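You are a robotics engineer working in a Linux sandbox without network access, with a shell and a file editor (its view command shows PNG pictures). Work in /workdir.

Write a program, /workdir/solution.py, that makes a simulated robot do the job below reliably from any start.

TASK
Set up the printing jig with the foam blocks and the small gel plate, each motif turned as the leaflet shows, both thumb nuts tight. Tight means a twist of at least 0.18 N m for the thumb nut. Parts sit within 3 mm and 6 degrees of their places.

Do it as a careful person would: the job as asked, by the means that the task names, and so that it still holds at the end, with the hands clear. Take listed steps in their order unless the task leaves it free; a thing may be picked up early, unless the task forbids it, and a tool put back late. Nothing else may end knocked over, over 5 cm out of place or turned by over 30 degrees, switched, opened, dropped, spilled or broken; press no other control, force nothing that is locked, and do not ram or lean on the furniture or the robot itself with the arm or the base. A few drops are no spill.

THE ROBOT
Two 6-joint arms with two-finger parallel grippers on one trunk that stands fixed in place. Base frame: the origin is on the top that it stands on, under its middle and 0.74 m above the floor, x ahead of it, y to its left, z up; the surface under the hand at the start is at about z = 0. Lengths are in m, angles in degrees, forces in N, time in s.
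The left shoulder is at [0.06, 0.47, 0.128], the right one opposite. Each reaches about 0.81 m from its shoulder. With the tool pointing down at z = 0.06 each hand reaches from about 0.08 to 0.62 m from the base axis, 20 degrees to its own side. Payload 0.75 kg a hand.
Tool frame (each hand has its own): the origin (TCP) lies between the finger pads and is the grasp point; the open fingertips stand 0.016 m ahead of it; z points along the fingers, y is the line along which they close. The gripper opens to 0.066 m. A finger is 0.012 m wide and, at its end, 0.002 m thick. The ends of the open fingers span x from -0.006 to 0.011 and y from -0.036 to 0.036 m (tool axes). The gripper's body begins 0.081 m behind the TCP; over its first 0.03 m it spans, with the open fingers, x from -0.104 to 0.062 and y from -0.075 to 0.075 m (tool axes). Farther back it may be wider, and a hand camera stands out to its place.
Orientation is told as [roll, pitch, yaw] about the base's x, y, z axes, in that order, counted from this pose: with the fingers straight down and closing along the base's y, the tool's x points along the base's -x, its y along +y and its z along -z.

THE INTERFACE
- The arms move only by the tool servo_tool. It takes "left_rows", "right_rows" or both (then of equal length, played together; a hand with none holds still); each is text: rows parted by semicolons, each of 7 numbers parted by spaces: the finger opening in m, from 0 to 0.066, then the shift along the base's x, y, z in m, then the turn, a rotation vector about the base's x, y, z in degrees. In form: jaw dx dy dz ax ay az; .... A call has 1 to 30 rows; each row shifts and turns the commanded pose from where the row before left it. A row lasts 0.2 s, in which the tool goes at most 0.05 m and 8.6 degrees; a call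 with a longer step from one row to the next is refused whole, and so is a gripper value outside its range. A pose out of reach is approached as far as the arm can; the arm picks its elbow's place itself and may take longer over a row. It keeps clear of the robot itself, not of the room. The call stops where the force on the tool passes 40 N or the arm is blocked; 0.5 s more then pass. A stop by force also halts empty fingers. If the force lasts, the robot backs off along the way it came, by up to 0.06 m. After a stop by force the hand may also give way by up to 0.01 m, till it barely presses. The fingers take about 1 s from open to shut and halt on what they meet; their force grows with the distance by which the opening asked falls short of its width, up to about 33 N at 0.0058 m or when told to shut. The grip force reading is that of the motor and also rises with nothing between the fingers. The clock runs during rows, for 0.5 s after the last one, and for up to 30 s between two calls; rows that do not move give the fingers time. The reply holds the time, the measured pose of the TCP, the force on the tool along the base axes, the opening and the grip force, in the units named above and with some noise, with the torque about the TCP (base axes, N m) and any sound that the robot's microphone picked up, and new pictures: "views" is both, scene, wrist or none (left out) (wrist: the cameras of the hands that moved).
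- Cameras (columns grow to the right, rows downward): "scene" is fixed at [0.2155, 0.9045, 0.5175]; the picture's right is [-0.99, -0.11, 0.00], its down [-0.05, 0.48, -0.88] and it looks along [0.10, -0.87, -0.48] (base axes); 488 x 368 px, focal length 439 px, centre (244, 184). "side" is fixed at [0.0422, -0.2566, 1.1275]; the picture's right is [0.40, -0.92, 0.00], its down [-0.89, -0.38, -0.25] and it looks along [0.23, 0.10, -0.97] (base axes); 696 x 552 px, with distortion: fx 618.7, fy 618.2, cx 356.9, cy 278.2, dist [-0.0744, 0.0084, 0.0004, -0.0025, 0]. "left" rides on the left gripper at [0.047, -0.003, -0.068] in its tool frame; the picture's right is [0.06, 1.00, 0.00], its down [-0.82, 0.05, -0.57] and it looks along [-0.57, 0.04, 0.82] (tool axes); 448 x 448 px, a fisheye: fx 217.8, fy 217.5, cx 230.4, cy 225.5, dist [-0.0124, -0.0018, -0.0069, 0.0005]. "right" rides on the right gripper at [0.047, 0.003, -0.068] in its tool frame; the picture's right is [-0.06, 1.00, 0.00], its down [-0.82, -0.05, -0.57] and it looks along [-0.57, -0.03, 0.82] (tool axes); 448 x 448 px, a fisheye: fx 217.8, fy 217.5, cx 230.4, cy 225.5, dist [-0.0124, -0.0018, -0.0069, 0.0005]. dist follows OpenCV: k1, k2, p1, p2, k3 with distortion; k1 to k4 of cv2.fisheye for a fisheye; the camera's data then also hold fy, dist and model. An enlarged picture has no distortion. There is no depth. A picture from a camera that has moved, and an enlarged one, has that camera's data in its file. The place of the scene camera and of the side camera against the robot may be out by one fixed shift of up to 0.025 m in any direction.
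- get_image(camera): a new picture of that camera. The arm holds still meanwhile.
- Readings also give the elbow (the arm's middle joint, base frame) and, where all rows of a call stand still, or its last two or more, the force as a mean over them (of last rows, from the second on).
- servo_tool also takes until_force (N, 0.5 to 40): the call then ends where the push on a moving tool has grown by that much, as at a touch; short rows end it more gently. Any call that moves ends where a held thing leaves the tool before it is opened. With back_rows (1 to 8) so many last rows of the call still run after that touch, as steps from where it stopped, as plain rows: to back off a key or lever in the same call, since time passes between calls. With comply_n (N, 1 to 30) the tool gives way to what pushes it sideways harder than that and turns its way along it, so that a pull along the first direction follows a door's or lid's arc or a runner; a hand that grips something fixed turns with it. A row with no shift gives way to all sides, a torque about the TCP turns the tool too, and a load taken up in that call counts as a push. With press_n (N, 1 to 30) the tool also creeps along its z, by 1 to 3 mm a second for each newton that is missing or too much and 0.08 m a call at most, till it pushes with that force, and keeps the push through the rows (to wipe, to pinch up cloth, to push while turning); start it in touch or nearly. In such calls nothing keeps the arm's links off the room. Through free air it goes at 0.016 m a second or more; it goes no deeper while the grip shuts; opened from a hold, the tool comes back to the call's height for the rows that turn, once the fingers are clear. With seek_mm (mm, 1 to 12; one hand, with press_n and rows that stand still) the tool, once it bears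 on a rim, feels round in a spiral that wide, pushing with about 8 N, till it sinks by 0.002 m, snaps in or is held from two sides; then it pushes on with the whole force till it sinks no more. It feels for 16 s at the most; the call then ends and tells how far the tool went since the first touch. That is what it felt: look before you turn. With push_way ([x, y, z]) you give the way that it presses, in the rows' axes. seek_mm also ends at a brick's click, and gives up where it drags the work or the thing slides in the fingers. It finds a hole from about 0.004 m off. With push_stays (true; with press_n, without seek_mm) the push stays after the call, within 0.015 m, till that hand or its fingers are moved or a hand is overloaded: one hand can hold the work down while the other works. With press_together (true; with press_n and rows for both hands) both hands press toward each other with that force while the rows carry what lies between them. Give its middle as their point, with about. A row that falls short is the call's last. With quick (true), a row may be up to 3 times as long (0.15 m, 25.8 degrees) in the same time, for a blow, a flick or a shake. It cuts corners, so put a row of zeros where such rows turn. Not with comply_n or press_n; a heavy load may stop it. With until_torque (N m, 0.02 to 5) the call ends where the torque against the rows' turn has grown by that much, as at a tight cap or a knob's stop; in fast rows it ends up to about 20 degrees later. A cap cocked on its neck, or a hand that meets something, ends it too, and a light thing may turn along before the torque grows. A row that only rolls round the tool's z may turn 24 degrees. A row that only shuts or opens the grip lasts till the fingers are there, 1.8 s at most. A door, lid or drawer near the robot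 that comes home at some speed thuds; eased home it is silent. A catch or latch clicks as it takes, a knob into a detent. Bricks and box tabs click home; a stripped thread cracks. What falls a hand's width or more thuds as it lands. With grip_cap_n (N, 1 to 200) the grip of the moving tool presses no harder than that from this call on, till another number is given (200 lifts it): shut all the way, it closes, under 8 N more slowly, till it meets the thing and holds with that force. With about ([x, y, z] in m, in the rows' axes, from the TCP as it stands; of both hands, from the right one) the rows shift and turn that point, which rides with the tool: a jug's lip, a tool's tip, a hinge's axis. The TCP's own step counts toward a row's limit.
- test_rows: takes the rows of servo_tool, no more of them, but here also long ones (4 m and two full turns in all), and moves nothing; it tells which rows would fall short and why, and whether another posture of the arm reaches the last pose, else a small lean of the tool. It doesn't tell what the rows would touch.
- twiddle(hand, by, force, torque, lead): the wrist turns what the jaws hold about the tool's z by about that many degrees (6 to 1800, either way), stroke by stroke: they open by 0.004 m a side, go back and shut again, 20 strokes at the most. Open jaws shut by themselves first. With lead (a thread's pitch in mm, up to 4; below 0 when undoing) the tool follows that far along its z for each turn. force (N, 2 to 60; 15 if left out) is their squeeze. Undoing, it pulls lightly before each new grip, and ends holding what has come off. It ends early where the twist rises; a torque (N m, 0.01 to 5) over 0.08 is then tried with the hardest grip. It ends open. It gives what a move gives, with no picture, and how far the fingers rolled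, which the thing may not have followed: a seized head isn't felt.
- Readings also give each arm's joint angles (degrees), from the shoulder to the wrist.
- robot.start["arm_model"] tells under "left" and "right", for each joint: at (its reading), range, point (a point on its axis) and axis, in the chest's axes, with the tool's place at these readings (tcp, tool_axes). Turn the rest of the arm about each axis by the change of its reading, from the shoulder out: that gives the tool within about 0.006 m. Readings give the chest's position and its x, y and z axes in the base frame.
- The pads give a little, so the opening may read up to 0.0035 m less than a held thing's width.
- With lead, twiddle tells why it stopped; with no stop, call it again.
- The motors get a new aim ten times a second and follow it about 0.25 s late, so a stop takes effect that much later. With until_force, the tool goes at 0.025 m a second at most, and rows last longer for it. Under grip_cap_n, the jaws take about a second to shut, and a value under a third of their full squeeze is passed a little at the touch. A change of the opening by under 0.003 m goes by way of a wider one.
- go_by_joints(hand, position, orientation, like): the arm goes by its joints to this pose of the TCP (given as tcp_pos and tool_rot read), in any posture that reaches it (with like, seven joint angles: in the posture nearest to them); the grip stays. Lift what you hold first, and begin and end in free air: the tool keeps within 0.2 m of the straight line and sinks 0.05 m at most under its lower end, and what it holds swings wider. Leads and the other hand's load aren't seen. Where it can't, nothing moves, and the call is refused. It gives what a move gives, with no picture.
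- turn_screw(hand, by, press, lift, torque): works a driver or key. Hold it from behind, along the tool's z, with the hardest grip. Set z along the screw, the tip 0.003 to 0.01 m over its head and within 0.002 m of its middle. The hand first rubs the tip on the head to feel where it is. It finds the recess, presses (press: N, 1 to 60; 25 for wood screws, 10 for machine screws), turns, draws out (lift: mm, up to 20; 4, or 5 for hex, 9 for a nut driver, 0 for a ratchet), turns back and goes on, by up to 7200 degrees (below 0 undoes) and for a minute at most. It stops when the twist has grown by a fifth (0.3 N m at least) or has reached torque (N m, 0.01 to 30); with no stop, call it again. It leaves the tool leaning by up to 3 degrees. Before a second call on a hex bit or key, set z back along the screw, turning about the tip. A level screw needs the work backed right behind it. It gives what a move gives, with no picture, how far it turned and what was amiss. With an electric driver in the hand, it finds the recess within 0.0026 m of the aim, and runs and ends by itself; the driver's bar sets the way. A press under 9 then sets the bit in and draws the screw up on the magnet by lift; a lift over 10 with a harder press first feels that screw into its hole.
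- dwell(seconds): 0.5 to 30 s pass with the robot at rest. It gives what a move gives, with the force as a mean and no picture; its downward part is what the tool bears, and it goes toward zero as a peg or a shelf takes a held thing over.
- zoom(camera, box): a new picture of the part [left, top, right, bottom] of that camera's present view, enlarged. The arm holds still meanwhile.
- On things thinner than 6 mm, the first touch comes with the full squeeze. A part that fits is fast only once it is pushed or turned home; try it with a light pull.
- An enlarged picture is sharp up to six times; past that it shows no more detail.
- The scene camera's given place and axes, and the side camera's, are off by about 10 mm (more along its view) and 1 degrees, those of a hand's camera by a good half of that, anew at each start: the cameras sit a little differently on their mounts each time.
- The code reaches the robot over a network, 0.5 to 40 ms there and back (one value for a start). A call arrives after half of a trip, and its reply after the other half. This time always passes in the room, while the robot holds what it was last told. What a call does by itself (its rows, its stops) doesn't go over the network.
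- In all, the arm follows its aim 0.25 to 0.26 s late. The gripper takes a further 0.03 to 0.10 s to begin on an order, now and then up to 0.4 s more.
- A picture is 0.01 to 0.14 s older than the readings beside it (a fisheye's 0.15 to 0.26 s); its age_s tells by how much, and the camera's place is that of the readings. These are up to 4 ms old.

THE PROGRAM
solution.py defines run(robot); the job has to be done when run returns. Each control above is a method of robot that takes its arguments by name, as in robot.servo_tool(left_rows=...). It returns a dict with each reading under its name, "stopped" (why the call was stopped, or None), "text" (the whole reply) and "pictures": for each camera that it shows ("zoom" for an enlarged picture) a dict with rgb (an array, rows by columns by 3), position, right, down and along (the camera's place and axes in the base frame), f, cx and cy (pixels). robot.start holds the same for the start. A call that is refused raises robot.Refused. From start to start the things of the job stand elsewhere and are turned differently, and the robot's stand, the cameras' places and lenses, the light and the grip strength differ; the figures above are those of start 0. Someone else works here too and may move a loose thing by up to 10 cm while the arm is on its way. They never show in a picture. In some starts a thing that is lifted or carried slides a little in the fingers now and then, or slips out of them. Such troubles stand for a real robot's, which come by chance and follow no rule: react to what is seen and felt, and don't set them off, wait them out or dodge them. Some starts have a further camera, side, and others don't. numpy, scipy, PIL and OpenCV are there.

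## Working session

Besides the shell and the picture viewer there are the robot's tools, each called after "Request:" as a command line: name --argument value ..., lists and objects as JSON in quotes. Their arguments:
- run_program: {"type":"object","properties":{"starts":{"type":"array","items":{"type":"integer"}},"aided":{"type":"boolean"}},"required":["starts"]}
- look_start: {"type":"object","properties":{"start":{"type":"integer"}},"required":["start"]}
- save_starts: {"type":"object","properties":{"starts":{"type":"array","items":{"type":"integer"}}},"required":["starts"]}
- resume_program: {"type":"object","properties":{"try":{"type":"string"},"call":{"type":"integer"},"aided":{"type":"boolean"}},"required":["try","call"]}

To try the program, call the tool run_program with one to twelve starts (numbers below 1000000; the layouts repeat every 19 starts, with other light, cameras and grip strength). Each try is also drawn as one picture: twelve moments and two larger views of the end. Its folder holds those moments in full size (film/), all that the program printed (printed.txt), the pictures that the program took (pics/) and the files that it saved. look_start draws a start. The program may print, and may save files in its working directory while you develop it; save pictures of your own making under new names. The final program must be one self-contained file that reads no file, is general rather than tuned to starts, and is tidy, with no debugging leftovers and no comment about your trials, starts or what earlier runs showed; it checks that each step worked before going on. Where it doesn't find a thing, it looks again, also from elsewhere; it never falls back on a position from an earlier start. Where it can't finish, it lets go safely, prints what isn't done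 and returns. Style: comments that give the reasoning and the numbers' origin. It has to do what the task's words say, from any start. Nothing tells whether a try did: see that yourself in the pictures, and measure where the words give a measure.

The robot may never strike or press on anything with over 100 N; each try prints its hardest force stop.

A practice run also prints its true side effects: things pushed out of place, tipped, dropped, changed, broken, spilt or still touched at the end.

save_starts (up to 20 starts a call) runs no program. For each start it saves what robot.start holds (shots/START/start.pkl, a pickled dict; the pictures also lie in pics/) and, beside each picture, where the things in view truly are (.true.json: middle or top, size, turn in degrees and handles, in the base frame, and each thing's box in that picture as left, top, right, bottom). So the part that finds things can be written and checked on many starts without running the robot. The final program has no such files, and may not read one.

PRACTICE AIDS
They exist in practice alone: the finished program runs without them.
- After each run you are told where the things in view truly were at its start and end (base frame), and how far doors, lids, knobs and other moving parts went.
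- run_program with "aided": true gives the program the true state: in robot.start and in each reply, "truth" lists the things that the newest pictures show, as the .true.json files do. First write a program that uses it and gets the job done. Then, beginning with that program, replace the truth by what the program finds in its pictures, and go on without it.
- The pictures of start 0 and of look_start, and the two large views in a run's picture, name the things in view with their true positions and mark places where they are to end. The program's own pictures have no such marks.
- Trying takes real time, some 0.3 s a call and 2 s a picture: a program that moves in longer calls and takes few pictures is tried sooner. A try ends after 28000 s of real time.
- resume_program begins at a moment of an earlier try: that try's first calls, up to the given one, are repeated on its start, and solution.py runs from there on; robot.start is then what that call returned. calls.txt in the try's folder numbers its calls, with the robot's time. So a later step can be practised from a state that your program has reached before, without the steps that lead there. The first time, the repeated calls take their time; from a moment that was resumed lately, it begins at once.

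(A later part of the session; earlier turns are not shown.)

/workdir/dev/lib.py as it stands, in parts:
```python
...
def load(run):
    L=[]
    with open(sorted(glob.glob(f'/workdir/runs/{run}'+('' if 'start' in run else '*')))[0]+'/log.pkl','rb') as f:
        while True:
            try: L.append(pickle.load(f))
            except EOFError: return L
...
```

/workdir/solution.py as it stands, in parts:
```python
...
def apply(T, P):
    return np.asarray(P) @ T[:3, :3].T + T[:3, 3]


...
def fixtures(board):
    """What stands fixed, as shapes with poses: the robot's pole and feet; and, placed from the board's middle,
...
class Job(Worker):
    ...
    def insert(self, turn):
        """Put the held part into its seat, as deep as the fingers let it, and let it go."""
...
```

```bash
cd /workdir; sed -n 1521,1908p solution.py
```

```text
                    before = arm.tool[2, 3]
                    arm.go(raised(arm.tool, -5 * MM), free=False)
                    if before - arm.tool[2, 3] < MM:
                        break
            self.let_go(arm, OPEN)
        self.use(None)


# ---------------------------------------------------------------- fitting the parts into the jig

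# Each part's place in the jig (mm), in the leaflet's order: blocks row by row from the studs, bar, gel, frame, nuts.
SEATS = {'tree': (-18.4, 29.2, 10.5), 'heart': (-58.5, 29.2, 10.5), 'fish': (-18.4, -10.9, 10.5),
         'house': (-58.5, -10.9, 10.5), 'boat': (-18.4, -51, 10.5), 'moon': (-58.5, -51, 10.5),
         'bar': (-86.4, -11, 10.5), 'gel': (58.5, -11, 3.5), 'frame': (0, 0, 8),
         'nut': (80, 72, 24), 'other nut': (-80, 72, 24)}

# The ways in, as (x, y, z in mm from the seat, lean about x and y in degrees). The pockets leave 0.7 mm of play,
# less than the arm's tremor; so each part comes in with room to spare and is pushed against its neighbours or the
# walls. The arm is soft: a command 3 mm beyond them presses with about 1 N.
WALL_WAY = ((-3, -3, 24), (-3, -3, 6), (-3, 3, 6), (4, 2, 6), (2, 2, -2))
ROW_WAY = ((-3, -3, 24), (-3, -3, 13.5), (-3, 3, 13.5), (-3, 3, 5), (4, 1, 5), (2, 0, -2))
NOOK_WAY = ((-3, -3, 24), (-3, -3, 13.5), (-3, 3, 13.5), (4, 2.5, 13.5), (2, 2, -2))
WAYS_IN = {'tree': WALL_WAY, 'heart': WALL_WAY, 'fish': WALL_WAY, 'house': NOOK_WAY, 'boat': ROW_WAY, 'moon': NOOK_WAY,
           'bar': ((-4, 0, 24), (-4, 0, 13.5), (4, 0, 13.5), (2, 0, -2)),
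           # The gel plate dips one corner into its pocket, then that whole long edge. It goes on in a zigzag, as it
           # would jam like a drawer if it kept rubbing on one end wall.
           'gel': ((-4, -4, 22, -2.5, 6), (-4, -4, 11.5, -2.5, 6), (-4, 4, 11.5, -2.5, 6), (-4, 3, 8, 0, 6),
                   (6, -2.5, 8.5, 0, 6), (6, 3, 8.5, 0, 6), (5, 0, 2.5, 0, 3.5), (2, 0, -2))}

# Points of each part's top (mm) at which a finger presses it home and feels how high it lies.
TOUCH_POINTS = {'bar': ((0, -45, 0), (0, 45, 0)), 'gel': ((0, -45, 8.5), (0, 45, 8.5)),
                'frame': ((-57, 72, 0), (57, 72, 0), (16, -55, 0)), **{name: ((0, 0, 2),) for name in BLOCKS}}

START_OF_THREAD = 6 * MM  # how far over its seat a nut rests on the stud's tip
# The nut's hole takes the stud from about 1 mm off. Each try aims elsewhere (mm, tool axes), most of all along the
# camera's view, as a picture tells distances least well.
STUD_AIMS = ((-0.7, 0), (-1.4, 0), (0, 0), (-1.4, 1), (-1.4, -1), (-2.4, 0), (0, 1), (0, -1), (1, 0), (-0.7, 0))
# Twists on a nut (N m). Seated, it takes 0.0065 more for each degree. TIGHT is the 0.18 asked for, with a margin
# for the reading's noise of 0.04; the fingers begin to slip at about 0.3.
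DRAGGING, TIGHT = 0.07, 0.26


def waypoint(x, y, z, about_x=0, about_y=0):
    return pose(rx(about_x * DEG) @ ry(about_y * DEG), np.array([x, y, z]) * MM)


class Job(Worker):
    def seat(self, part):
        return self.scene.jig.T @ shift(*np.array(SEATS[part.name]) * MM)

    def misplacement(self, part, T):
        """The twist from the part's seat to its pose T."""
        return untwist(inv(self.seat(part)) @ part.turned_like(T, self.seat(part)))

    def find_jig(self, arm, view):
        """Take the jig's pose from this picture, or else from higher up. Tells whether hand and jig are as they were."""
        scene, jig, before = self.scene, self.scene.jig, self.scene.jig.T
        scene.put(jig, flat(*before[:2, 3], JIG_Z, yaw_of(before)))
        if scene.locate(view, jig, spread(0.7, 1, 2.5, 1.5)):
            return np.linalg.norm((jig.T - before)[:2, 3]) < 8 * MM
        for _ in range(2):
            self.lift(arm, 60 * MM)
            if scene.locate(arm.look(), jig):
                return False
        self.free_hand()
        self.seek(jig, jig.T[:2, 3])
        raise Setback('the jig was not where it had been')

    def poke(self, *points):
        """Lead the end of the shut fingers down to the first point and on through the others, and up again.

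        The points are in the jig's frame and may lie within what is touched. Returns where the end got to."""
        jig, options = self.scene.jig.T, []
        for arm in self.arms:
            for turn in range(0, 360, 90):
                for pitch in (0, -12, 12, -25, 25):
                    R = jig[:3, :3] @ rz(turn * DEG) @ DOWN @ ry(pitch * DEG)
                    poses = [pose(R, p - R @ TIP) for p in apply(jig, points)]
                    poses = [arm.over(poses[0], 34 * MM)] + poses
                    if all(map(arm.reaches, poses)) and self.scene.arm_room(arm, poses[0], 0) > 0:
                        turning = np.linalg.norm(rotvec(R.T @ arm.tool[:3, :3]))
                        options.append((abs(pitch) + 40 * (arm not in self.busy) + 5 * turning, arm, poses))
        if not options:
            raise Setback('no hand reaches into the jig')
        _, arm, poses = min(options, key=lambda o: o[0])
        self.use(arm)
        self.travel(arm, poses[0], 0)
        for T in poses[1:]:
            arm.go(T, pace=5 * MM, free=False)
        end = apply(inv(jig) @ arm.tool, TIP) - 5 * MM * abs(arm.tool[2, 0]) * UP  # pitched, a corner touches first
        self.lift(arm, 20 * MM)
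        return end

    def press_home(self, part):
        """Press on a part's top. Returns by how much it stays too high."""
        points = (np.array(TOUCH_POINTS[part.name]) + SEATS[part.name]) * MM
        return max(self.poke(p - 6 * MM * UP)[2] - p[2] for p in points)

    def nudge(self, part, side):
        """Push a part to its seat from one side, given as an axis of the jig."""
        half = np.abs(side) @ part.shape.high
        edge = apply(inv(self.scene.jig.T) @ part.turned_like(part.T, self.seat(part)), half * side - 5 * MM * UP)
        end = np.array(SEATS[part.name]) * MM + half * side
        self.poke(edge + 10 * MM * side, np.r_[end[:2], edge[2]])

    def wiggle(self, T, radius):
        """Rub the held part round its pose T in a circle, rocking it about the vertical, so that it finds its way in."""
        circle = [flat(radius * np.cos(a), radius * np.sin(a), 0, 0.4 * DEG * radius / MM * np.sin(2 * a))
                  for a in np.arange(0, 361, 30) * DEG]
        self.held.arm.follow([T @ step @ self.held.G for step in circle + [np.eye(4)]], free=False)

    def held_height(self):
        return self.misplacement(self.held.part, self.held.carried())[5]

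    def take_aim(self, step):
        """Bring the held part to this step from its seat, and see there how it sits and where the jig stands."""
        grasp, arm, part = self.held, self.held.arm, self.held.part
        for _ in range(3):
            self.travel(arm, self.seat(part) @ step @ grasp.G)
            view = arm.look()
            self.check_hold(view)
            self.find_jig(arm, view)
            off = untwist(inv(self.seat(part) @ step) @ grasp.carried())
            if np.linalg.norm(off[3:]) < 6 * MM and np.linalg.norm(off[:3]) < 3 * DEG:
                return
        self.travel(arm, self.seat(part) @ step @ grasp.G)

    def lead_in(self, turn):
        """Lead the held part along its way in. Returns how far over its seat the fingers let it get."""
        grasp, arm, part = self.held, self.held.arm, self.held.part
        way = [waypoint(*point) @ turn for point in WAYS_IN[part.name]]
        self.take_aim(way[0])
        seat = self.seat(part)
        drop = grasp.drop(seat @ turn, 9.5 * MM)
        if drop == np.inf:
            raise Setback(f'the {part.name} sits too deep in the fingers')
        for T in way[1:]:
            arm.go(seat @ raised(T, max(0, drop - 5 * MM - T[2, 3]) if drop else 0) @ grasp.G, pace=4 * MM, free=False)
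        return drop

    def insert(self, turn):
        """Put the held part into its seat, as deep as the fingers let it, and let it go."""
        for _ in range(4):
            deep_enough = self.lead_in(turn) + 3 * MM
            for radius in (1.5 * MM, 2.5 * MM, 3.5 * MM):
                if self.held_height() > deep_enough:
                    self.wiggle(raised(self.seat(self.held.part) @ turn, self.held_height() - 6 * MM), radius)
            if self.held_height() < deep_enough:
                break
        self.let_go(self.held.arm, self.held.width + 4 * MM)

    def hang_frame(self):
        """Lead the held frame down over both studs, and let it go.

        Its holes leave 0.5 mm of play, and both at once are hard to hit. So the hole under the camera is dipped by
        3 mm and set on its stud; then the frame is swung about that stud till the other hole drops on too."""
        grasp, arm, part = self.held, self.held.arm, self.held.part
        side = np.sign(grasp.G[0, 0])
        hole = shift(side * STUDS[1][0] * MM, STUDS[1][1] * MM, -PLATE)

        def tool(seat, height, swing=0.0, dip=1.2):
            return seat @ shift(z=height * MM) @ hole @ pose(rz(swing * DEG) @ ry(side * dip * DEG)) @ inv(hole) @ grasp.G

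        for x, y, swing in ((0, 0, 0.6), (0, 0, 1.2), (1, 0, 1.2), (-1, 0, 1.2), (0, 1, 1.2), (0, -1, 1.2), (0, 0, 1.8)):
            # Right over it, the frame would hide too much of the jig.
            asides = [waypoint(*xy, 26) for xy in ((-35, -40), (0, -40), (-35, 0), (0, -20), (0, 0))]
            self.take_aim(next((step for step, T in ((step, self.seat(part) @ step @ grasp.G) for step in asides)
                                if arm.reaches(T) and self.room_at(arm, T) > 10 * MM), asides[-1]))
            seat = self.seat(part) @ shift(x * MM, y * MM)
            arm.go(tool(seat, 25), pace=12 * MM)
            arm.go(tool(seat, 19.5), pace=3 * MM)
            aim = arm.settle(tool(seat, 19.5), 0.7 * MM, (inv(grasp.G) @ hole)[:3, 3])
            seat = aim @ inv(tool(seat, 19.5)) @ seat
            arm.go(tool(seat, 10.5), pace=2.5 * MM, free=False)  # a harder push would tilt it in the fingers
            arm.follow([tool(seat, 10.5, swing * np.sin(a)) for a in np.linspace(0, 2 * np.pi, 25)], free=False)
            arm.go(tool(seat, 5, dip=0), pace=2.5 * MM, free=False)
            if self.held_height() < 9 * MM:
                arm.go(tool(seat, -6, dip=0), pace=4 * MM, free=False)
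                if self.held_height() < 6 * MM:  # else a window has caught on a block
                    return self.let_go(arm, grasp.width + 8 * MM)
            arm.go(tool(seat, 26, dip=0), pace=4 * MM, free=False)
        raise Setback('the frame does not find its studs')

    def bed(self, part):
        """Check that a part sits in its place, and help it in if it nearly does. Tells whether it sits."""
        for attempt in range(4):
            arm = self.busy[0]
            if attempt:
                self.lift(arm, 20 * MM, OPEN)
            view = arm.look()
            found = self.scene.locate(view, part)
            if part.name != 'frame':  # which hides the jig
                self.find_jig(arm, view)
            if not found:
                self.seek(part, part.T[:2, 3])
            below = min(0, self.misplacement(part, part.T)[5])
            if found:  # it can't lie below its seat: the picture has then misjudged how far away it is
                ray = part.T[:3, 3] - view.eye[:3, 3]
                part.T = shift(*(-below * ray / min(ray[2], -0.6 * np.linalg.norm(ray)))) @ part.T
            off = self.misplacement(part, part.T)
            aside, high, tilt = np.abs(off[3:5]).max(), off[5], np.linalg.norm(off[:2])
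            # The sunken bar's height is hard to see; a block that tilts much is wedged, and pushing makes that worse.
            if (aside > 16 * MM or high > (22 if part.name == 'bar' else 16) * MM or abs(off[2]) > 15 * DEG
                    or tilt > (10 if part.name in BLOCKS else 35) * DEG):
                return False
            # Blocks and the frame show their poses well; with one stud in its hole, the frame would tilt by 2.5 degrees.
            level = tilt < (4 if part.name in BLOCKS else 1.4) * DEG and abs(off[2]) < 4 * DEG
            if part.name not in ('bar', 'gel') and level and aside < 2.5 * MM and high < 3 * MM:
                return True
            # The others fill their places, so for them the height tells all.
            if aside < (2.5 if part.name in BLOCKS else 6) * MM and abs(off[2]) < 4 * DEG:
                high = self.press_home(part)
                if high < 2.2 * MM:
                    return high > -3.5 * MM  # else the finger met nothing
            if part.name == 'frame':  # it hangs on the studs, or lies beside them
                return False
            # Push from the side that stands out or rides up.
            lean = off[3:5] + 20 * MM * np.array([-off[1], off[0]])
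            self.nudge(part, np.eye(3)[np.abs(lean).argmax()] * np.sign(lean[np.abs(lean).argmax()]))
        return False

    def sight_stud(self, turn):
        """The held nut's seat, from one picture of nut and stud: the jig's pose gives it to a millimetre only."""
        grasp, arm, part = self.held, self.held.arm, self.held.part
        for aside in np.array([16, 24, 32, 20]) * MM:  # right over it, the nut would hide the stud from the camera
            T = arm.over(raised(self.seat(part) @ turn, 14 * MM) @ grasp.G, 6 * MM)
            beside = shift(*(-aside * unit(T[:3, 0] * (1, 1, 0)))) @ T
            self.travel(arm, beside if arm.reaches(beside) and self.room_at(arm, beside) > 4 * MM else T)
            view = arm.look()
            self.check_hold(view)
            if apply(grasp.G, TIP)[2] > -3.5 * MM:
                raise Setback(f'the {part.name} has slid to the ends of the fingers')
            if not self.find_jig(arm, view):
                continue
            found = fit_around(view, STUD, self.seat(part), spread(0.1, 0.1, 1.5, 0.3), 3, [(NUT, part.T)])
            if found.seen > 15 and found.share > 0.55:
                return found.T
        return self.seat(part)

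    def comes_loose(self, rise=5 * MM):
        """Whether a light pull lifts the held nut by more than rise. If not, the thread has it, and it is let go.

        Of the pull of 7 mm, a loose nut follows 4 or more; a fast one mostly less than 2, as it lifts the jig's corner."""
        arm, before = self.held.arm, self.held.arm.tool
        arm.go(raised(before, 7 * MM), pace=3 * MM, free=False)
        if arm.tool[2, 3] - before[2, 3] > rise or arm.width < self.held.width - 6 * MM:
            return True
        arm.go(before, pace=3 * MM, free=False)
        self.let_go(arm, self.held.width + 12 * MM)
        return False

    def set_on_stud(self):
        """Set the held nut on its stud, start the thread, and let it go."""
        grasp, arm, part = self.held, self.held.arm, self.held.part
        turns = grasp.stroke(self.seat(part))
        if len(turns) < 12:
            raise Setback(f'the hand has no room to turn the {part.name}')
        for attempt, (x, y) in enumerate(STUD_AIMS):
            seat = self.sight_stud(turns[3])
            seat = shift(*((seat @ turns[3] @ grasp.G)[:3, :2] @ (x * MM, y * MM))) @ seat
            over = raised(seat @ turns[3], START_OF_THREAD + 4.5 * MM) @ grasp.G
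            arm.go(arm.over(over, 5 * MM), over, pace=6 * MM)
            over = arm.settle(over, 0.8 * MM, TIP)
            arm.go(raised(over, -7.5 * MM), pace=3 * MM, free=False)
            self.turn_nut(grasp, seat, turns[3:], START_OF_THREAD)
            # A nut that is let go too soon falls off, so the test is strict at first. In case the thread
            # has it after all, the nut is turned back, a little beyond where it began, before it is lifted.
            if not self.comes_loose((2.7 + 0.2 * attempt) * MM):
                return
            arm.follow([raised(seat @ T, START_OF_THREAD + 4 * MM) @ grasp.G for T in turns[::2][::-1]], free=False)
        raise Setback(f'the {part.name} does not find its stud')

    def turn_nut(self, grasp, seat, turns, height):
        """One stroke with the fingers on the nut, which is that far over its seat. Tells whether it got tight."""
        arm = grasp.arm
        # The command keeps 3 mm under the nut, which sinks 1 mm a turn: that light push starts the thread.
        poses = [raised(seat @ T, height - 3 * MM - i * MM / 90) @ grasp.G for i, T in enumerate(turns)]
        i, twists = 0, [0, 0]
        while i < len(poses) - 1:
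            # The twist is read every 24 degrees, and every 4 once the nut drags.
            before, i = i, min(i + (1 if twists[-1] > DRAGGING else 6), len(poses) - 1)
            arm.follow(poses[i:before:-2][::-1], free=False, rest=0)
            arm.roll_torques.append(arm.roll_torque)
            twists.append(arm.roll_torque - np.median(arm.roll_torques))  # most readings are of friction alone
            # The second test is for a weak grip, which slips round the nut before it gives the full twist.
            if np.mean(twists[-2:]) > TIGHT or np.median(([0] * 9 + twists)[-9:]) > 0.8 * TIGHT:
                return True
        return False

    def nut_height(self, grasp, turn, height):
        """How far a nut, last that far over its seat, stands over it now; None if it is not on its stud."""
        arm, part, scene = grasp.arm, grasp.part, self.scene
        self.use(arm)
        self.travel(arm, arm.over(raised(self.seat(part) @ turn, height) @ grasp.G, HOVER), OPEN)
        view = arm.look()
        if not self.find_jig(arm, view):
            raise Setback('the jig had to be found anew')
        # On its stud it can only rise or sink, so a poorer fit will do than anywhere else.
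        found = part.refine(view, raised(self.seat(part), height), spread(1, 1, 1, 2), scene.others(part))
        part.T = found.T
        if found.share < 0.55 or found.seen < 25 or np.linalg.norm(self.misplacement(part, part.T)[3:5]) > 3 * MM:
            self.seek(part, part.T[:2, 3])
        off = self.misplacement(part, part.T)
        return off[5] if np.linalg.norm(off[3:5]) < 6 * MM else None

    def screw(self, part):
        """Turn a nut on its stud till it is tight. Tells whether it is; if not, it is to be put on anew."""
        strokes = [(g, g.stroke(raised(self.seat(part), 4 * MM))) for g in all_grasps(self.scene, self.arms, part, turns=(0,))]
        grasp, turns = max(strokes, key=lambda s: len(s[1]) - 0.15 * s[0].cost - s[0].blame() + 5 * (s[0].arm in self.busy))
        self.chosen = grasp
        arm, opening = grasp.arm, grasp.width + 12 * MM
        height, tight, turned = np.clip(self.misplacement(part, part.T)[5], 0, START_OF_THREAD), False, 0
        while turns and turned < 12:  # the thread has 6 turns
            height = self.nut_height(grasp, turns[-1 if tight else 0], height)
            if height is None or (turned > 4 and height > START_OF_THREAD - 1.5 * MM):
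                return False  # it fell off, or the thread does not take
            if tight:
                if height < 2.5 * MM:
                    return True
                break
            part.T = raised(self.seat(part) @ turns[0], height)
            self.use(arm)
            self.travel(arm, arm.over(part.T @ grasp.G, HOVER), OPEN)
            turned += len(turns) / 90
            with suppress(Setback):  # the next stroke makes up for one that fails
                self.close_on(grasp, opening)
                tight = self.turn_nut(grasp, self.seat(part), turns, height)
                height = max(0, height - len(turns) / 90 * MM)
            self.let_go(arm, opening)
        raise Setback(f'the {part.name} does not come down on the frame')

    def bring(self, part):
        """Pick a part up and take it to its place, or to where it can be gripped for that. Tells which."""
        way = [waypoint(x, y, 0, *lean) for x, y, _, *lean in WAYS_IN.get(part.name, ())]
        target, final = self.pick(part, self.seat(part), way)
        if part.name in NUTS and np.linalg.norm((part.T - self.seat(part))[:2, 3]) < 15 * MM and not self.comes_loose():
            return True
        if not final:
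            self.set_down(target)
        elif part.name in NUTS:
            self.set_on_stud()
        elif part.name == 'frame':
            self.hang_frame()
        else:
            self.insert(inv(self.seat(part)) @ target)
        return final

    def fit_part(self, part):
        scene, reason, astray, patience = self.scene, 'it does not go in', True, 16
        while True:
            if patience <= 0:
                raise Setback(reason)
            self.chosen, patience = None, patience - 1
            try:
                self.free_hand()
                if astray or part.T is None or np.abs(self.misplacement(part, part.T)[3:]).max() > 16 * MM:
                    astray = False  # if it slips on the way, it may well fall into its place
                    if not self.bring(part):
                        astray = True
                        continue
                if self.screw(part) if part.name in NUTS else self.bed(part):
                    break
                astray = True
            except Setback as trouble:
                reason, patience = trouble, patience - 5 * isinstance(trouble, Lost)
                if isinstance(trouble, Cramped):
                    with suppress(Setback):
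                        self.rake(part)
            part.failed += [self.chosen] if self.chosen else []
        scene.fitted.append(part)
        part.T = flat(*part.T[:2, 3], self.seat(part)[2, 3], yaw_of(part.T))
        if part.name in ('bar', 'gel', 'frame'):
            scene.lock()


def run(robot):
    job = Job(robot)
    try:
        job.survey()
        for name in SEATS:
            job.fit_part(job.scene.parts[name])
    except (Setback, robot.Refused) as trouble:
        missing = [name for name in SEATS if job.scene.parts[name] not in job.scene.fitted]
        print(f'Not done: {", ".join(missing)}. Stopped at the {missing[0]}: {trouble}.')
    try:
        job.finish()
    except (Setback, robot.Refused) as trouble:
        print(f'The hands could not be parked: {trouble}.')
```

```bash
cd /workdir; ls shots | head -50; cat dev/summ.sh; cat dev/dbg.py
```

```text
LESSON: test ONE start first (crash replies cost 1.3k tokens each). get_image replies have NO readings (use picture's camera pose).
0
1
10
11
12
13
14
15
16
17
18
2
3
4
5
6
7
8
9
#!/bin/sh
for d in runs/$1_*; do echo "== $d $(cat $d/printed.txt)"; grep -h -E 'SETBACK|HEARD|STOPPED|raking|righting|review found' $d/say.txt | cut -c1-150; echo -n "   hangs $(grep -c HANG $d/say.txt) wiggles $(grep -c wiggle $d/say.txt) placed $(grep -c PLACED $d/say.txt) pulls: "; grep -h ' pull ' $d/say.txt | awk '{printf "%s ", $5}'; echo; done
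import pickle, traceback
LOG = []


def log(kind, *items):
    def pack(x):
        if isinstance(x, dict) and 'rgb' in x:
            return dict(x, rgb=cv2.imencode('.png', x['rgb'])[1])
        return x.copy() if isinstance(x, np.ndarray) else x
    with open('log.pkl', 'ab') as f:
        pickle.dump((kind, CLOCK[0], CLOCK[1]) + tuple(pack(x) for x in items), f)


def say(*items):
    with open('say.txt', 'a') as f, np.printoptions(suppress=True, precision=2, linewidth=200):
        print(f'[{CLOCK[1]} {CLOCK[0]:.0f}s p{CLOCK[2]}]', *[f'{x:.2f}' if isinstance(x, float) else x for x in items], file=f)


CLOCK = [0, 0, 0]


class Counted:
    def __init__(self, robot):
        self.robot, self.start, self.Refused = robot, robot.start, robot.Refused

    def __getattr__(self, name):
        def call(**kw):
            r = getattr(self.robot, name)(**kw)
            CLOCK[0], CLOCK[1], CLOCK[2] = r.get('clock', CLOCK[0]), CLOCK[1] + 1, CLOCK[2] + (name in ('get_image', 'zoom'))
            if r.get('truth'):
                log('truth', r['truth'])
            return r
        return call


def state_of(job):
    keep = ('offsets', 'mount', 'white', 'told_mount', 'command', 'side', 'unsure', 'jaw', 'q', 'width')
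    return dict(clock=list(CLOCK), arms=[{k: getattr(a, k) for k in keep} for a in job.arms], board=job.scene.board,
                parts={n: p.T for n, p in job.scene.parts.items()}, fitted=[p.name for p in job.scene.fitted],
                busy=[a.hand for a in job.busy])


def restore(robot, path):
    S = pickle.load(open(path, 'rb'))
    job = Job.__new__(Job)
    job.robot, job.scene, job.held, job.arms, job.source, job.chosen = robot, Scene(), None, [], None, None
    for hand, d in zip(('left', 'right'), S['arms']):
        a = Arm.__new__(Arm)
        a.robot, a.hand, a.roll_torques = robot, hand, [0.09] * 3
        a.__dict__.update(d)
        job.arms.append(a)
    job.busy = [a for a in job.arms if a.hand in S['busy']]
    job.scene.set_board(S['board'])
    for n, T in S['parts'].items():
        job.scene.parts[n].T = T
    job.scene.fitted = [job.scene.parts[n] for n in S['fitted']]
    if 'bar' in S['fitted']:
        all_fitted = job.scene.fitted
        job.scene.fitted = [p for p in all_fitted if p.name not in NUTS]
        for p in job.scene.fitted:
            p.T = np.eye(4)
        job.scene.lock()
        job.scene.fitted = all_fitted
    CLOCK[:] = S['clock']
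    return job


def dump(job):
    pickle.dump(state_of(job), open(f'state_{len(job.scene.fitted)}_{CLOCK[1]}.pkl', 'wb'))
```

```bash
cd /workdir; ls shots/0 shots/0/* | head -30; python3 - <<'E'
import json,glob
f=sorted(glob.glob('shots/3/pics/*.true.json'))
print(f)
print(open(f[0]).read()[:1800])
E
```

```text
shots/0/start.pkl

shots/0:
pics
start.pkl

shots/0/pics:
000_left.json
000_left.png
000_left.true.json
000_right.json
000_right.png
000_right.true.json
000_scene.json
000_scene.png
000_scene.true.json
000_side.json
000_side.png
000_side.true.json
['shots/3/pics/000_left.true.json', 'shots/3/pics/000_right.true.json', 'shots/3/pics/000_scene.true.json', 'shots/3/pics/000_side.true.json']
{"time_s": 0.0, "things": [{"name": "printing jig", "centre": [0.379, -0.059, 0.025], "size": [0.22, 0.182, 0.038], "yaw": -13.0, "tilt": 0, "foot_top_z": [0.006, 0.044], "box": [-9, 33, 145, 220]}, {"name": "pink heart block", "centre": [0.244, 0.132, 0.017], "size": [0.04, 0.04, 0.022], "yaw": 87.0, "tilt": 0, "foot_top_z": [0.006, 0.028], "box": [134, 6, 193, 49]}, {"name": "green tree block", "centre": [0.441, 0.14, 0.017], "size": [0.04, 0.04, 0.022], "yaw": -76.0, "tilt": 0, "foot_top_z": [0.006, 0.028], "box": [164, 154, 204, 192]}, {"name": "yellow house block", "centre": [0.504, 0.318, 0.017], "size": [0.04, 0.04, 0.022], "yaw": -114.0, "tilt": 0, "foot_top_z": [0.006, 0.028], "box": [287, 191, 311, 224]}, {"name": "blue fish block", "centre": [0.278, 0.303, 0.017], "size": [0.04, 0.04, 0.022], "yaw": 138.0, "tilt": 0, "foot_top_z": [0.006, 0.028], "box": [287, 30, 348, 84]}, {"name": "purple moon block", "centre": [0.316, 0.222, 0.017], "size": [0.04, 0.04, 0.022], "yaw": 106.0, "tilt": 0, "foot_top_z": [0.006, 0.028], "box": [227, 57, 272, 98]}, {"name": "orange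 boat block", "centre": [0.31, 0.146, 0.017], "size": [0.04, 0.04, 0.022], "yaw": -158.0, "tilt": 0, "foot_top_z": [0.006, 0.028], "box": [151, 52, 206, 99]}, {"name": "black lock bar", "centre": [0.377, 0.472, 0.01], "size": [0.016, 0.118, 0.02], "yaw": 41.0, "tilt": 0, "foot_top_z": [0.0, 0.021], "box": [358, 105, 429, 177]}, {"name": "small gel plate", "centre": [0.395, 0.343, 0.017], "size": [0.056, 0.12, 0.022], "yaw": -113.0, "tilt": 0, "foot_top_z": [0.006, 0.028], "box": [288, 90, 380, 190]}, {"name": "red paper frame", "centre": [0.384, -0.31, 0.027], "size": [0.22, 0.182, 0.026], "yaw": -90.0, "tilt": 0, "foot_top_z": [0.014, 0.04], "box": [-9, 113, 46, 216]}, {"name": "thumb nut", "centre": 
```

```bash
cd /workdir; ls runs | tail -14; ls runs/041_start81 runs/041_start81/pics | head -40
```

```text
039_start71
040_start71
041_start81
041_start82
041_start83
041_start84
041_start85
041_start86
041_start87
041_start88
041_start89
041_start90
041_start91
041_start92
runs/041_start81:
calls.txt
film
film.png
log.pkl
pics
printed.txt
say.txt
solution.py
state_0_47.pkl
state_10_419.pkl
state_1_66.pkl
state_2_83.pkl
state_3_109.pkl
state_4_136.pkl
state_5_154.pkl
state_6_173.pkl
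state_7_193.pkl
state_8_227.pkl
state_9_249.pkl

runs/041_start81/pics:
000_left.json
000_left.png
000_right.json
000_right.png
000_scene.json
000_scene.png
000_side.json
000_side.png
004_left.json
004_left.png
006_left.json
006_left.png
009_left.json
009_left.png
012_left.json
012_left.png
014_left.json
014_left.png
```

```bash
cd /workdir; cat > dev/leaf_all.py <<'E'
import glob,json,pickle,numpy as np,cv2,sys
sys.path.insert(0,'/workdir')
import solution as S
tiles=[]
seen=set()
for d in sorted(glob.glob('runs/041_*'))+sorted(glob.glob('runs/034_*')):
    n=int(d.split('start')[1]); L=n%19
    if L in seen: continue
    seen.add(L)
    st=pickle.load(open(glob.glob(d+'/state_0_*.pkl')[0],'rb'))
    T=S.fixtures(st['board'])[3][1]
    u,v=np.meshgrid(np.linspace(0.215,-0.215,430),np.linspace(0.32,0,320))
    P=S.apply(T,np.stack([0*u,u,v],-1))
    best=None
    for j in sorted(glob.glob(d+'/pics/0[0-4]*_[lr]*.json')):
        c=json.load(open(j))
        pos=np.array(c['position']); R=np.array([c['right'],c['down'],c['along']])
        Q=(P[::20,::20]-pos)@R.T
        ang=np.arctan2(np.linalg.norm(Q[...,:2],axis=-1),Q[...,2])
        score=((ang<0.95)&(Q[...,1]/np.linalg.norm(Q,axis=-1)<0.5)).mean()-0.3*np.linalg.norm(Q,axis=-1).mean()
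        if best is None or score>best[0]: best=(score,j,c,pos,R)
    _,j,c,pos,R=best
    im=cv2.imread(j[:-5]+'.png')
    Q=(P-pos)@R.T
    r=np.linalg.norm(Q[...,:2],axis=-1,keepdims=True); a=np.arctan2(r,Q[...,2:])
    f=c.get('f',c.get('fx'))
    uv=f*Q[...,:2]/r*a*np.polyval([*c['dist'][::-1],1],a**2)+(c['cx'],c['cy'])
    t=cv2.remap(im,uv.astype(np.float32),None,cv2.INTER_CUBIC)
    t=cv2.resize(t,(344,256),interpolation=cv2.INTER_AREA)
    cv2.putText(t,str(L),(4,20),0,0.7,(0,0,255),2)
    tiles.append((L,t))
tiles=[t for _,t in sorted(tiles,key=lambda e:e[0])]
while len(tiles)%5: tiles.append(tiles[0]*0)
cv2.imwrite('dev/s.png',np.vstack([np.hstack(tiles[i:i+5]) for i in range(0,len(tiles),5)]))
E
python3 dev/leaf_all.py
```

```text
(no output)
```

View /workdir/dev/s.png

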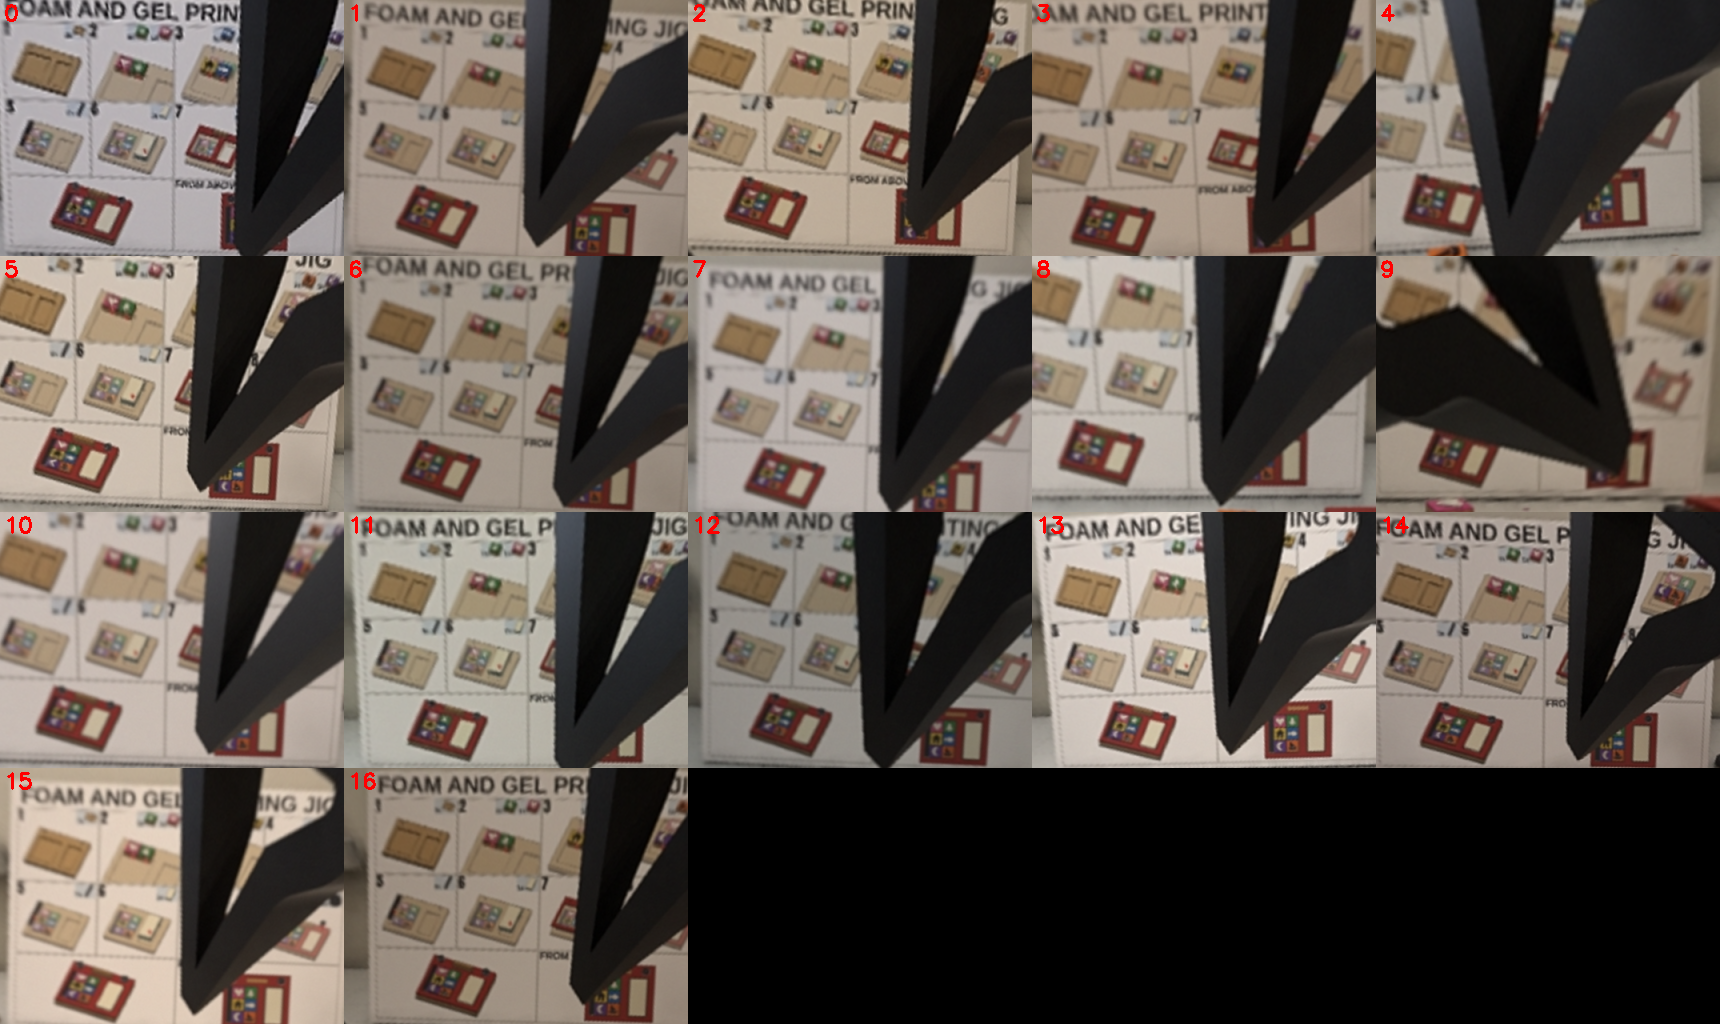

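```bash
cd /workdir; cp -r src src_old_041; python3 - <<'E'
exec(open('/workdir/dev/ed.py').read())
import inspect
print(open('/workdir/dev/ed.py').read())
E
grep -n "aim = (0.3" -B6 -A22 src/70_moves.py
```

```text
def sub(f,a,b):
    f='/workdir/src/'+f; t=open(f).read(); assert t.count(a)==1,(f,a,t.count(a)); open(f,'w').write(t.replace(a,b))
def between(f,a,b,new):
    f='/workdir/src/'+f; t=open(f).read(); assert t.count(a)==1,(f,a,t.count(a)); i=t.index(a); j=t.index(b,i); open(f,'w').write(t[:i]+new+t[j:])

85-                    self.look_at(arm, (x, y, 0), 0.2)
86-                    picture = arm.picture
87-        mounts = {arm: arm.mount for arm in self.arms}
88-        for arm in self.arms:
89-            good = 0
90-            for roll, lean, tilt, distance in CALIBRATION_VIEWS * 2:
91:                aim = (0.3, -0.04, JIG_Z) if jig.T is None else jig.T[:3, 3]
92-                try:
93-                    view = self.look_at(arm, aim, distance, roll, lean, tilt)
94-                except Setback:
95-                    continue
96-                shots[roll == 0].append((arm, arm.q, view))
97-                found = jig.search(view, WORK_AREA, [], doubt=spread(4, 4, 12, 8))
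98-                if found:
99-                    sightings.append((arm, arm.q, inv(view.eye) @ found[0].T))
100-                    jig.T, misfits = solve_errors(self.arms, mounts, sightings, found[0].T)
101-                    good = sum(s[0] is arm and misfit < 3 for s, misfit in zip(sightings, misfits))
102-                if good == len(CALIBRATION_VIEWS):
103-                    break
104-            if good < 4:
105-                raise Setback('the jig is not to be found')
106-            say('calibrated', arm.hand, len(misfits), misfits.max(), arm.offsets / DEG, jig.T[:3, 3] / MM, yaw_of(jig.T) / DEG)  #DBG
107-            for x, y in SURVEY[arm.hand][:4]:
108-                with suppress(Setback):  # what is missed here is searched for later
109-                    view = self.look_at(arm, (x, y, 0.02), 0.21)
110-                    shots[1].append((arm, arm.q, view))
111-        for arm, q, view in shots[0] + shots[1]:
112-            view.eye = tool_at(arm.hand, q + arm.offsets) @ arm.mount
113-        return [[view for _, _, view in group] for group in shots]
```

```bash
cd /workdir; grep -h calibrated runs/0{28,29,31,33,34,41}_*/say.txt | awk '{print $5,$6,$7}' | sort -k3 -n | awk '{a[NR]=$0} END{print NR; for(i=NR-7;i<=NR;i++) print a[i]}'; grep -h calibrated runs/0{28,29,31,33,34,41}_*/say.txt | awk '{print $5,$6}' | sort | uniq -c; grep -l -E "jig was not|jig had to" runs/0{31,33,34,41}_*/say.txt
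```

```text
136
right 14 2.81
left 7 2.84
right 14 2.84
right 14 2.90
right 14 2.93
left 8 3.84
right 15 3.88
right 15 4.56
     67 left 7
      1 left 8
     66 right 14
      2 right 15
runs/031_start38/say.txt
runs/031_start55/say.txt
runs/033_start69/say.txt
runs/034_start68/say.txt
```

```bash
cd /workdir; for r in 031_start38 031_start55 033_start69 034_start68; do echo == $r; grep -B5 -A4 -E "jig was not|jig had to" runs/$r/say.txt | cut -c1-170 | head -24; done; echo; grep -h -i "moved" runs/041_*/say.txt | head -20 | cut -c1-170
```

```text
== 031_start38
[580 1129s p99]   doubt jig 1054 0.63
[580 1129s p99] NUT 44 0.74 [-0.41  0.14  1.62] [0.15 0.02] expected 1.84
[584 1135s p99] grip [-0.17  0.07 -0.03] width 24.10
[591 1144s p99]   turn 168 M 0.117 net 0.001 q5 5.29 [-2.76 -1.41  1.05] 23.70
[603 1167s p100]   doubt jig 1055 0.62
[605 1170s p101] SETBACK the jig had to be found anew
[605 1170s p101] screw ('right', 0, 0, 8) 340
[607 1172s p102]   doubt jig 1065 0.62
[607 1172s p102] NUT 44 0.68 [-0.69  0.09  0.94] [0.23 0.16] expected 0.77
[611 1178s p102] grip [-0.18  0.09  1.01] width 24.10
[618 1186s p102]   turn 168 M 0.119 net 0.004 q5 -0.54 [-2.71 -2.13 -0.85] 24.20
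[625 1194s p102]   turn 336 M 0.068 net -0.047 q5 167.44 [-0.66 -0.01 -1.62] 23.80
[630 1210s p103]   doubt jig 822 0.59
[632 1212s p104]   doubt jig 1110 0.66
[632 1212s p104] SETBACK the jig had to be found anew
[632 1212s p104] screw ('right', 0, 0, 8) 340
[634 1215s p105]   doubt jig 1074 0.62
[634 1215s p105] NUT 44 0.67 [-0.47  0.06 -0.32] [0.02 0.05] expected 0.24
[638 1220s p105] grip [-0.09 -0.11  0.  ] width 24.50
[645 1228s p105]   turn 168 M 0.075 net -0.039 q5 -0.37 [-2.63 -1.69 -1.39] 24.50
[652 1236s p105]   turn 336 M 0.192 net 0.080 q5 167.19 [-0.66  0.3  -2.56] 24.30
[657 1252s p106]   doubt jig 819 0.58
[659 1254s p107]   doubt jig 1136 0.66
[659 1254s p107] SETBACK the jig had to be found anew
== 031_start55
[282 593s p68]   doubt jig 127 0.22
[284 596s p69]   doubt jig 328 0.14
[286 598s p70]   doubt jig 448 0.12
[289 605s p71] hold frame 134 0.83 [-0.2   0.13 -0.4 ] [-0.29  0.01 -0.13] tip in part [-2.33 70.23  4.3 ] w 13.10
[294 614s p72] spot jig 1 (array([223.3 ,  17.58,  27.26]), -114, 1, np.float64(0.82))
[294 614s p72] SETBACK the jig was not where it had been
[294 614s p72] plan frame ('right', 180, 10, 14) 44.86 True
[296 619s p73] seen frame [-0.02 -0.06  0.26] [ 2.51 -1.82  0.24] tilt 4.01 z 16.01 0.03
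[299 624s p73] grip [ 0.35  0.87 -0.68] width 13.10
[301 629s p74] hold frame 146 0.82 [-0.13  1.51  0.16] [ 0.6  -0.32  0.57] tip in part [ 2.09 70.31  4.58] w 13.10
== 033_start69
[317 617s p59]   doubt jig 789 0.69
[317 617s p59] NUT 44 0.75 [-0.31  0.63  0.57] [ 0.05 -0.03] expected 1.20
[321 622s p59] grip [ 0.35 -0.08 -0.42] width 23.80
[328 630s p59]   turn 168 M 0.142 net 0.015 q5 -0.79 [-1.15  2.06 -0.23] 23.60
[340 653s p60]   doubt jig 449 0.62
[342 656s p61] SETBACK the jig had to be found anew
[342 656s p61] screw ('left', 0, 5, 8) 340
[344 658s p62] NUT 44 0.75 [-0.38 -0.07 -0.18] [ 0.04 -0.03] expected 0.00
[348 664s p62] grip [-0.22  0.18  0.84] width 23.60
[355 672s p62]   turn 168 M 0.129 net 0.003 q5 -0.74 [-0.28  0.85 -2.11] 23.50
== 034_start68
[433 806s p63] NUT 44 0.73 [-0.39 -0.65  1.66] [-0.11  0.02] expected 1.57
[436 811s p63]   settle [-0.56  0.07 -3.32]
[438 813s p63] grip [0.13 0.02 0.38] width 23.60
[445 821s p63]   turn 168 M 0.135 net 0.016 q5 5.52 [-0.9  -1.7   0.45] 23.40
[457 844s p64]   doubt jig 623 0.62
[459 847s p65] SETBACK the jig had to be found anew
[459 847s p65] screw ('left', 0, 0, 8) 332
[463 862s p66]   doubt jig 636 0.69
[463 862s p66] NUT 44 0.75 [-0.38  0.22  2.16] [-0.1  0.1] expected 0.15
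[466 867s p66]   settle [ 0.49 -0.91  1.43]
```

```bash
cd /workdir; grep -h "doubt jig" runs/0{31,33,34,41}_*/say.txt | awk '{print $NF}' | sort -n | uniq -c | tr '\n' ';'; grep -n "doubt" src/60_scene.py; for f in runs/0{31,33,34,41}_*/say.txt; do awk -v f=$f '/doubt jig/ && $NF<0.58 {print f, $0}' $f; done
```

```text
      4 0.03;      6 0.04;      8 0.05;      5 0.06;      1 0.07;      1 0.12;      1 0.14;      1 0.22;      2 0.57;      3 0.58;      3 0.59;      4 0.60;      2 0.61;     10 0.62;     22 0.63;     13 0.64;     22 0.65;     28 0.66;     44 0.67;     71 0.68;     76 0.69;     37 0.70;93:    def locate(self, view, part, doubt=spread(4, 3, 3, 3)):
96:        found = part.refine(view, part.T, doubt, others)
101:            say('  doubt', part.name, found.seen, found.share)  #DBG
runs/031_start55/say.txt [282 593s p68]   doubt jig 127 0.22
runs/031_start55/say.txt [284 596s p69]   doubt jig 328 0.14
runs/031_start55/say.txt [286 598s p70]   doubt jig 448 0.12
runs/031_start56/say.txt [442 833s p71]   doubt jig 586 0.03
runs/031_start56/say.txt [444 835s p72]   doubt jig 646 0.04
runs/031_start56/say.txt [446 836s p73]   doubt jig 644 0.04
runs/031_start56/say.txt [526 971s p105]   doubt jig 515 0.03
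runs/031_start56/say.txt [528 972s p106]   doubt jig 548 0.05
runs/031_start56/say.txt [530 974s p107]   doubt jig 537 0.04
runs/031_start56/say.txt [610 1112s p139]   doubt jig 545 0.03
runs/031_start56/say.txt [612 1113s p140]   doubt jig 587 0.05
runs/031_start56/say.txt [614 1115s p141]   doubt jig 626 0.05
runs/031_start56/say.txt [691 1244s p173]   doubt jig 509 0.05
runs/031_start56/say.txt [693 1245s p174]   doubt jig 667 0.04
runs/031_start56/say.txt [695 1247s p175]   doubt jig 663 0.04
runs/031_start56/say.txt [773 1381s p207]   doubt jig 501 0.03
runs/031_start56/say.txt [775 1382s p208]   doubt jig 507 0.04
runs/031_start56/say.txt [777 1383s p209]   doubt jig 503 0.05
runs/031_start56/say.txt [855 1518s p241]   doubt jig 476 0.06
runs/031_start56/say.txt [857 1520s p242]   doubt jig 550 0.06
runs/031_start56/say.txt [859 1521s p243]   doubt jig 562 0.05
runs/031_start56/say.txt [938 1656s p276]   doubt jig 472 0.06
runs/031_start56/say.txt [940 1658s p277]   doubt jig 515 0.06
runs/031_start56/say.txt [942 1659s p278]   doubt jig 539 0.05
runs/031_start56/say.txt [1019 1787s p310]   doubt jig 448 0.07
runs/031_start56/say.txt [1021 1789s p311]   doubt jig 526 0.06
runs/031_start56/say.txt [1023 1790s p312]   doubt jig 532 0.05
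runs/034_start65/say.txt [625 1132s p86]   doubt jig 323 0.57
runs/034_start65/say.txt [679 1216s p92]   doubt jig 304 0.57
```

```bash
cd /workdir; awk -F'[][ ]' '$2>=395 && $2<=450' runs/031_start56/say.txt | cut -c1-190; sed -n '420,444p' runs/031_start56/calls.txt | cut -c1-260
```

```text
[395 745s p61]   turn 220 M 0.475 net 0.365 q5 52.22 [-0.97  0.04 -1.44] 23.50
[399 752s p62] NUT 44 0.71 [-0.29  0.17 -0.3 ] [ 0.12 -0.1 ] expected 0.00
[399 752s p62] plan other nut ('right', 0, 0, 8) 69.50 [240.  20.  22.]
[401 761s p63]   doubt other nut 44 0.84
[401 761s p63] seen other nut [-0.27 -0.36 -0.  ] [1.16 0.79 0.62] tilt 0.00 z 21.14 0.04
[404 766s p63] grip [ 1.37 -1.03 -1.16] width 24.30
[406 771s p64] hold other nut 31 0.67 [-0.1   0.15  0.  ] [ 0.56 -1.22 -0.23] tip in part [-1.97  1.23 -6.6 ] w 24.30
[409 776s p64] plan other nut ('left', 0, -5, 8) 44.50 True
[412 785s p65]   doubt other nut 44 0.82
[412 785s p65] seen other nut [ 0.    0.   -0.03] [ 1.13 -1.03 -0.3 ] tilt 0.00 z 21.70 0.04
[414 790s p65]   settle [ 0.09 -0.42  1.68]
[416 793s p65] grip [-0.25  0.36 -0.05] width 24.20
[418 796s p66] hold other nut 31 0.74 [-0.    1.48  0.  ] [-0.14 -0.61  0.04] tip in part [ 1.36  0.61 -7.91] w 24.20
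[418 796s p66] stud 2 0.46 [ 0.15  0.   -0.  ]
[420 798s p67] hold other nut 31 0.76 [-0.09  0.9   0.01] [ 0.31 -0.13 -0.23] tip in part [ 1.18  0.75 -7.67] w 24.20
[420 798s p67] stud 2 0.44 [ 0.12  0.03 -0.  ]
[422 800s p68] hold other nut 33 0.73 [-0.02  0.74  0.  ] [-0.33  0.06  0.42] tip in part [ 1.61  0.7  -8.06] w 24.20
[422 800s p68]   doubt jig 483 0.70
[422 800s p68] stud 12 0.66 [-0.07 -0.52 -0.  ]
[423 802s p68]   settle [ 0.32 -0.27  2.75]
[424 802s p68]   settle [-0.45  0.97 -1.29]
[425 803s p68]   settle [ 0.43 -0.13 -1.17]
[429 808s p68] HEARD heard: thud, thud, thud, thud
[429 808s p68] STOPPED stopped in row 3 (left hand): the force on the tool passed its limit at 40 N (the readings are from after the stop); the commanded pose is now the measured one
[429 808s p68] SETBACK stopped in row 3 (left hand): the force on the tool passed its limit at 40 N (the readings are from after the stop); the commanded pose is now the measured one
[432 812s p69] hold other nut 30 0.45 [0.  0.4 0. ] [ 2.05 -0.45  0.67] tip in part [-0.38  1.15 -8.73] w 23.50
[435 817s p69] plan other nut ('left', 270, -5, 8) 54.36 True
[437 822s p70]   doubt other nut 44 0.15
[437 822s p70] seen other nut [0. 0. 0.] [-11.68  -1.5   -1.07] tilt 0.00 z 20.93 0.04
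[440 829s p70] grip [-0.98 -0.8   0.52] width 24.20
[442 833s p71] hold other nut 31 0.75 [ 1.29 -0.21 -0.04] [-0.59  0.93  0.68] tip in part [ 0.56 -2.8  -9.02] w 24.20
[442 833s p71]   doubt jig 586 0.03
[444 835s p72]   doubt jig 646 0.04
[446 836s p73]   doubt jig 644 0.04
[449 842s p74] hold other nut 30 0.78 [ 1.04 -0.09 -0.04] [-0.06  0.08  0.15] tip in part [ 0.61 -3.04 -9.12] w 24.20
420 797.8 s get_image
421 799.5 s servo_tool
422 799.5 s get_image
423 801.5 s servo_tool
424 802.4 s servo_tool
425 803.3 s servo_tool
426 804.4 s servo_tool
427 805.7 s servo_tool
428 806.8 s servo_tool
429 808.4 s servo_tool
430 809.5 s servo_tool
431 812.1 s servo_tool
432 812.1 s get_image
433 814.2 s servo_tool
434 815.5 s servo_tool
435 817.0 s servo_tool
436 821.5 s servo_tool
437 821.5 s get_image
438 825.8 s servo_tool
439 827.4 s servo_tool
440 828.7 s servo_tool
441 833.3 s servo_tool
442 833.3 s get_image
443 834.9 s servo_tool
444 834.9 s get_image
```

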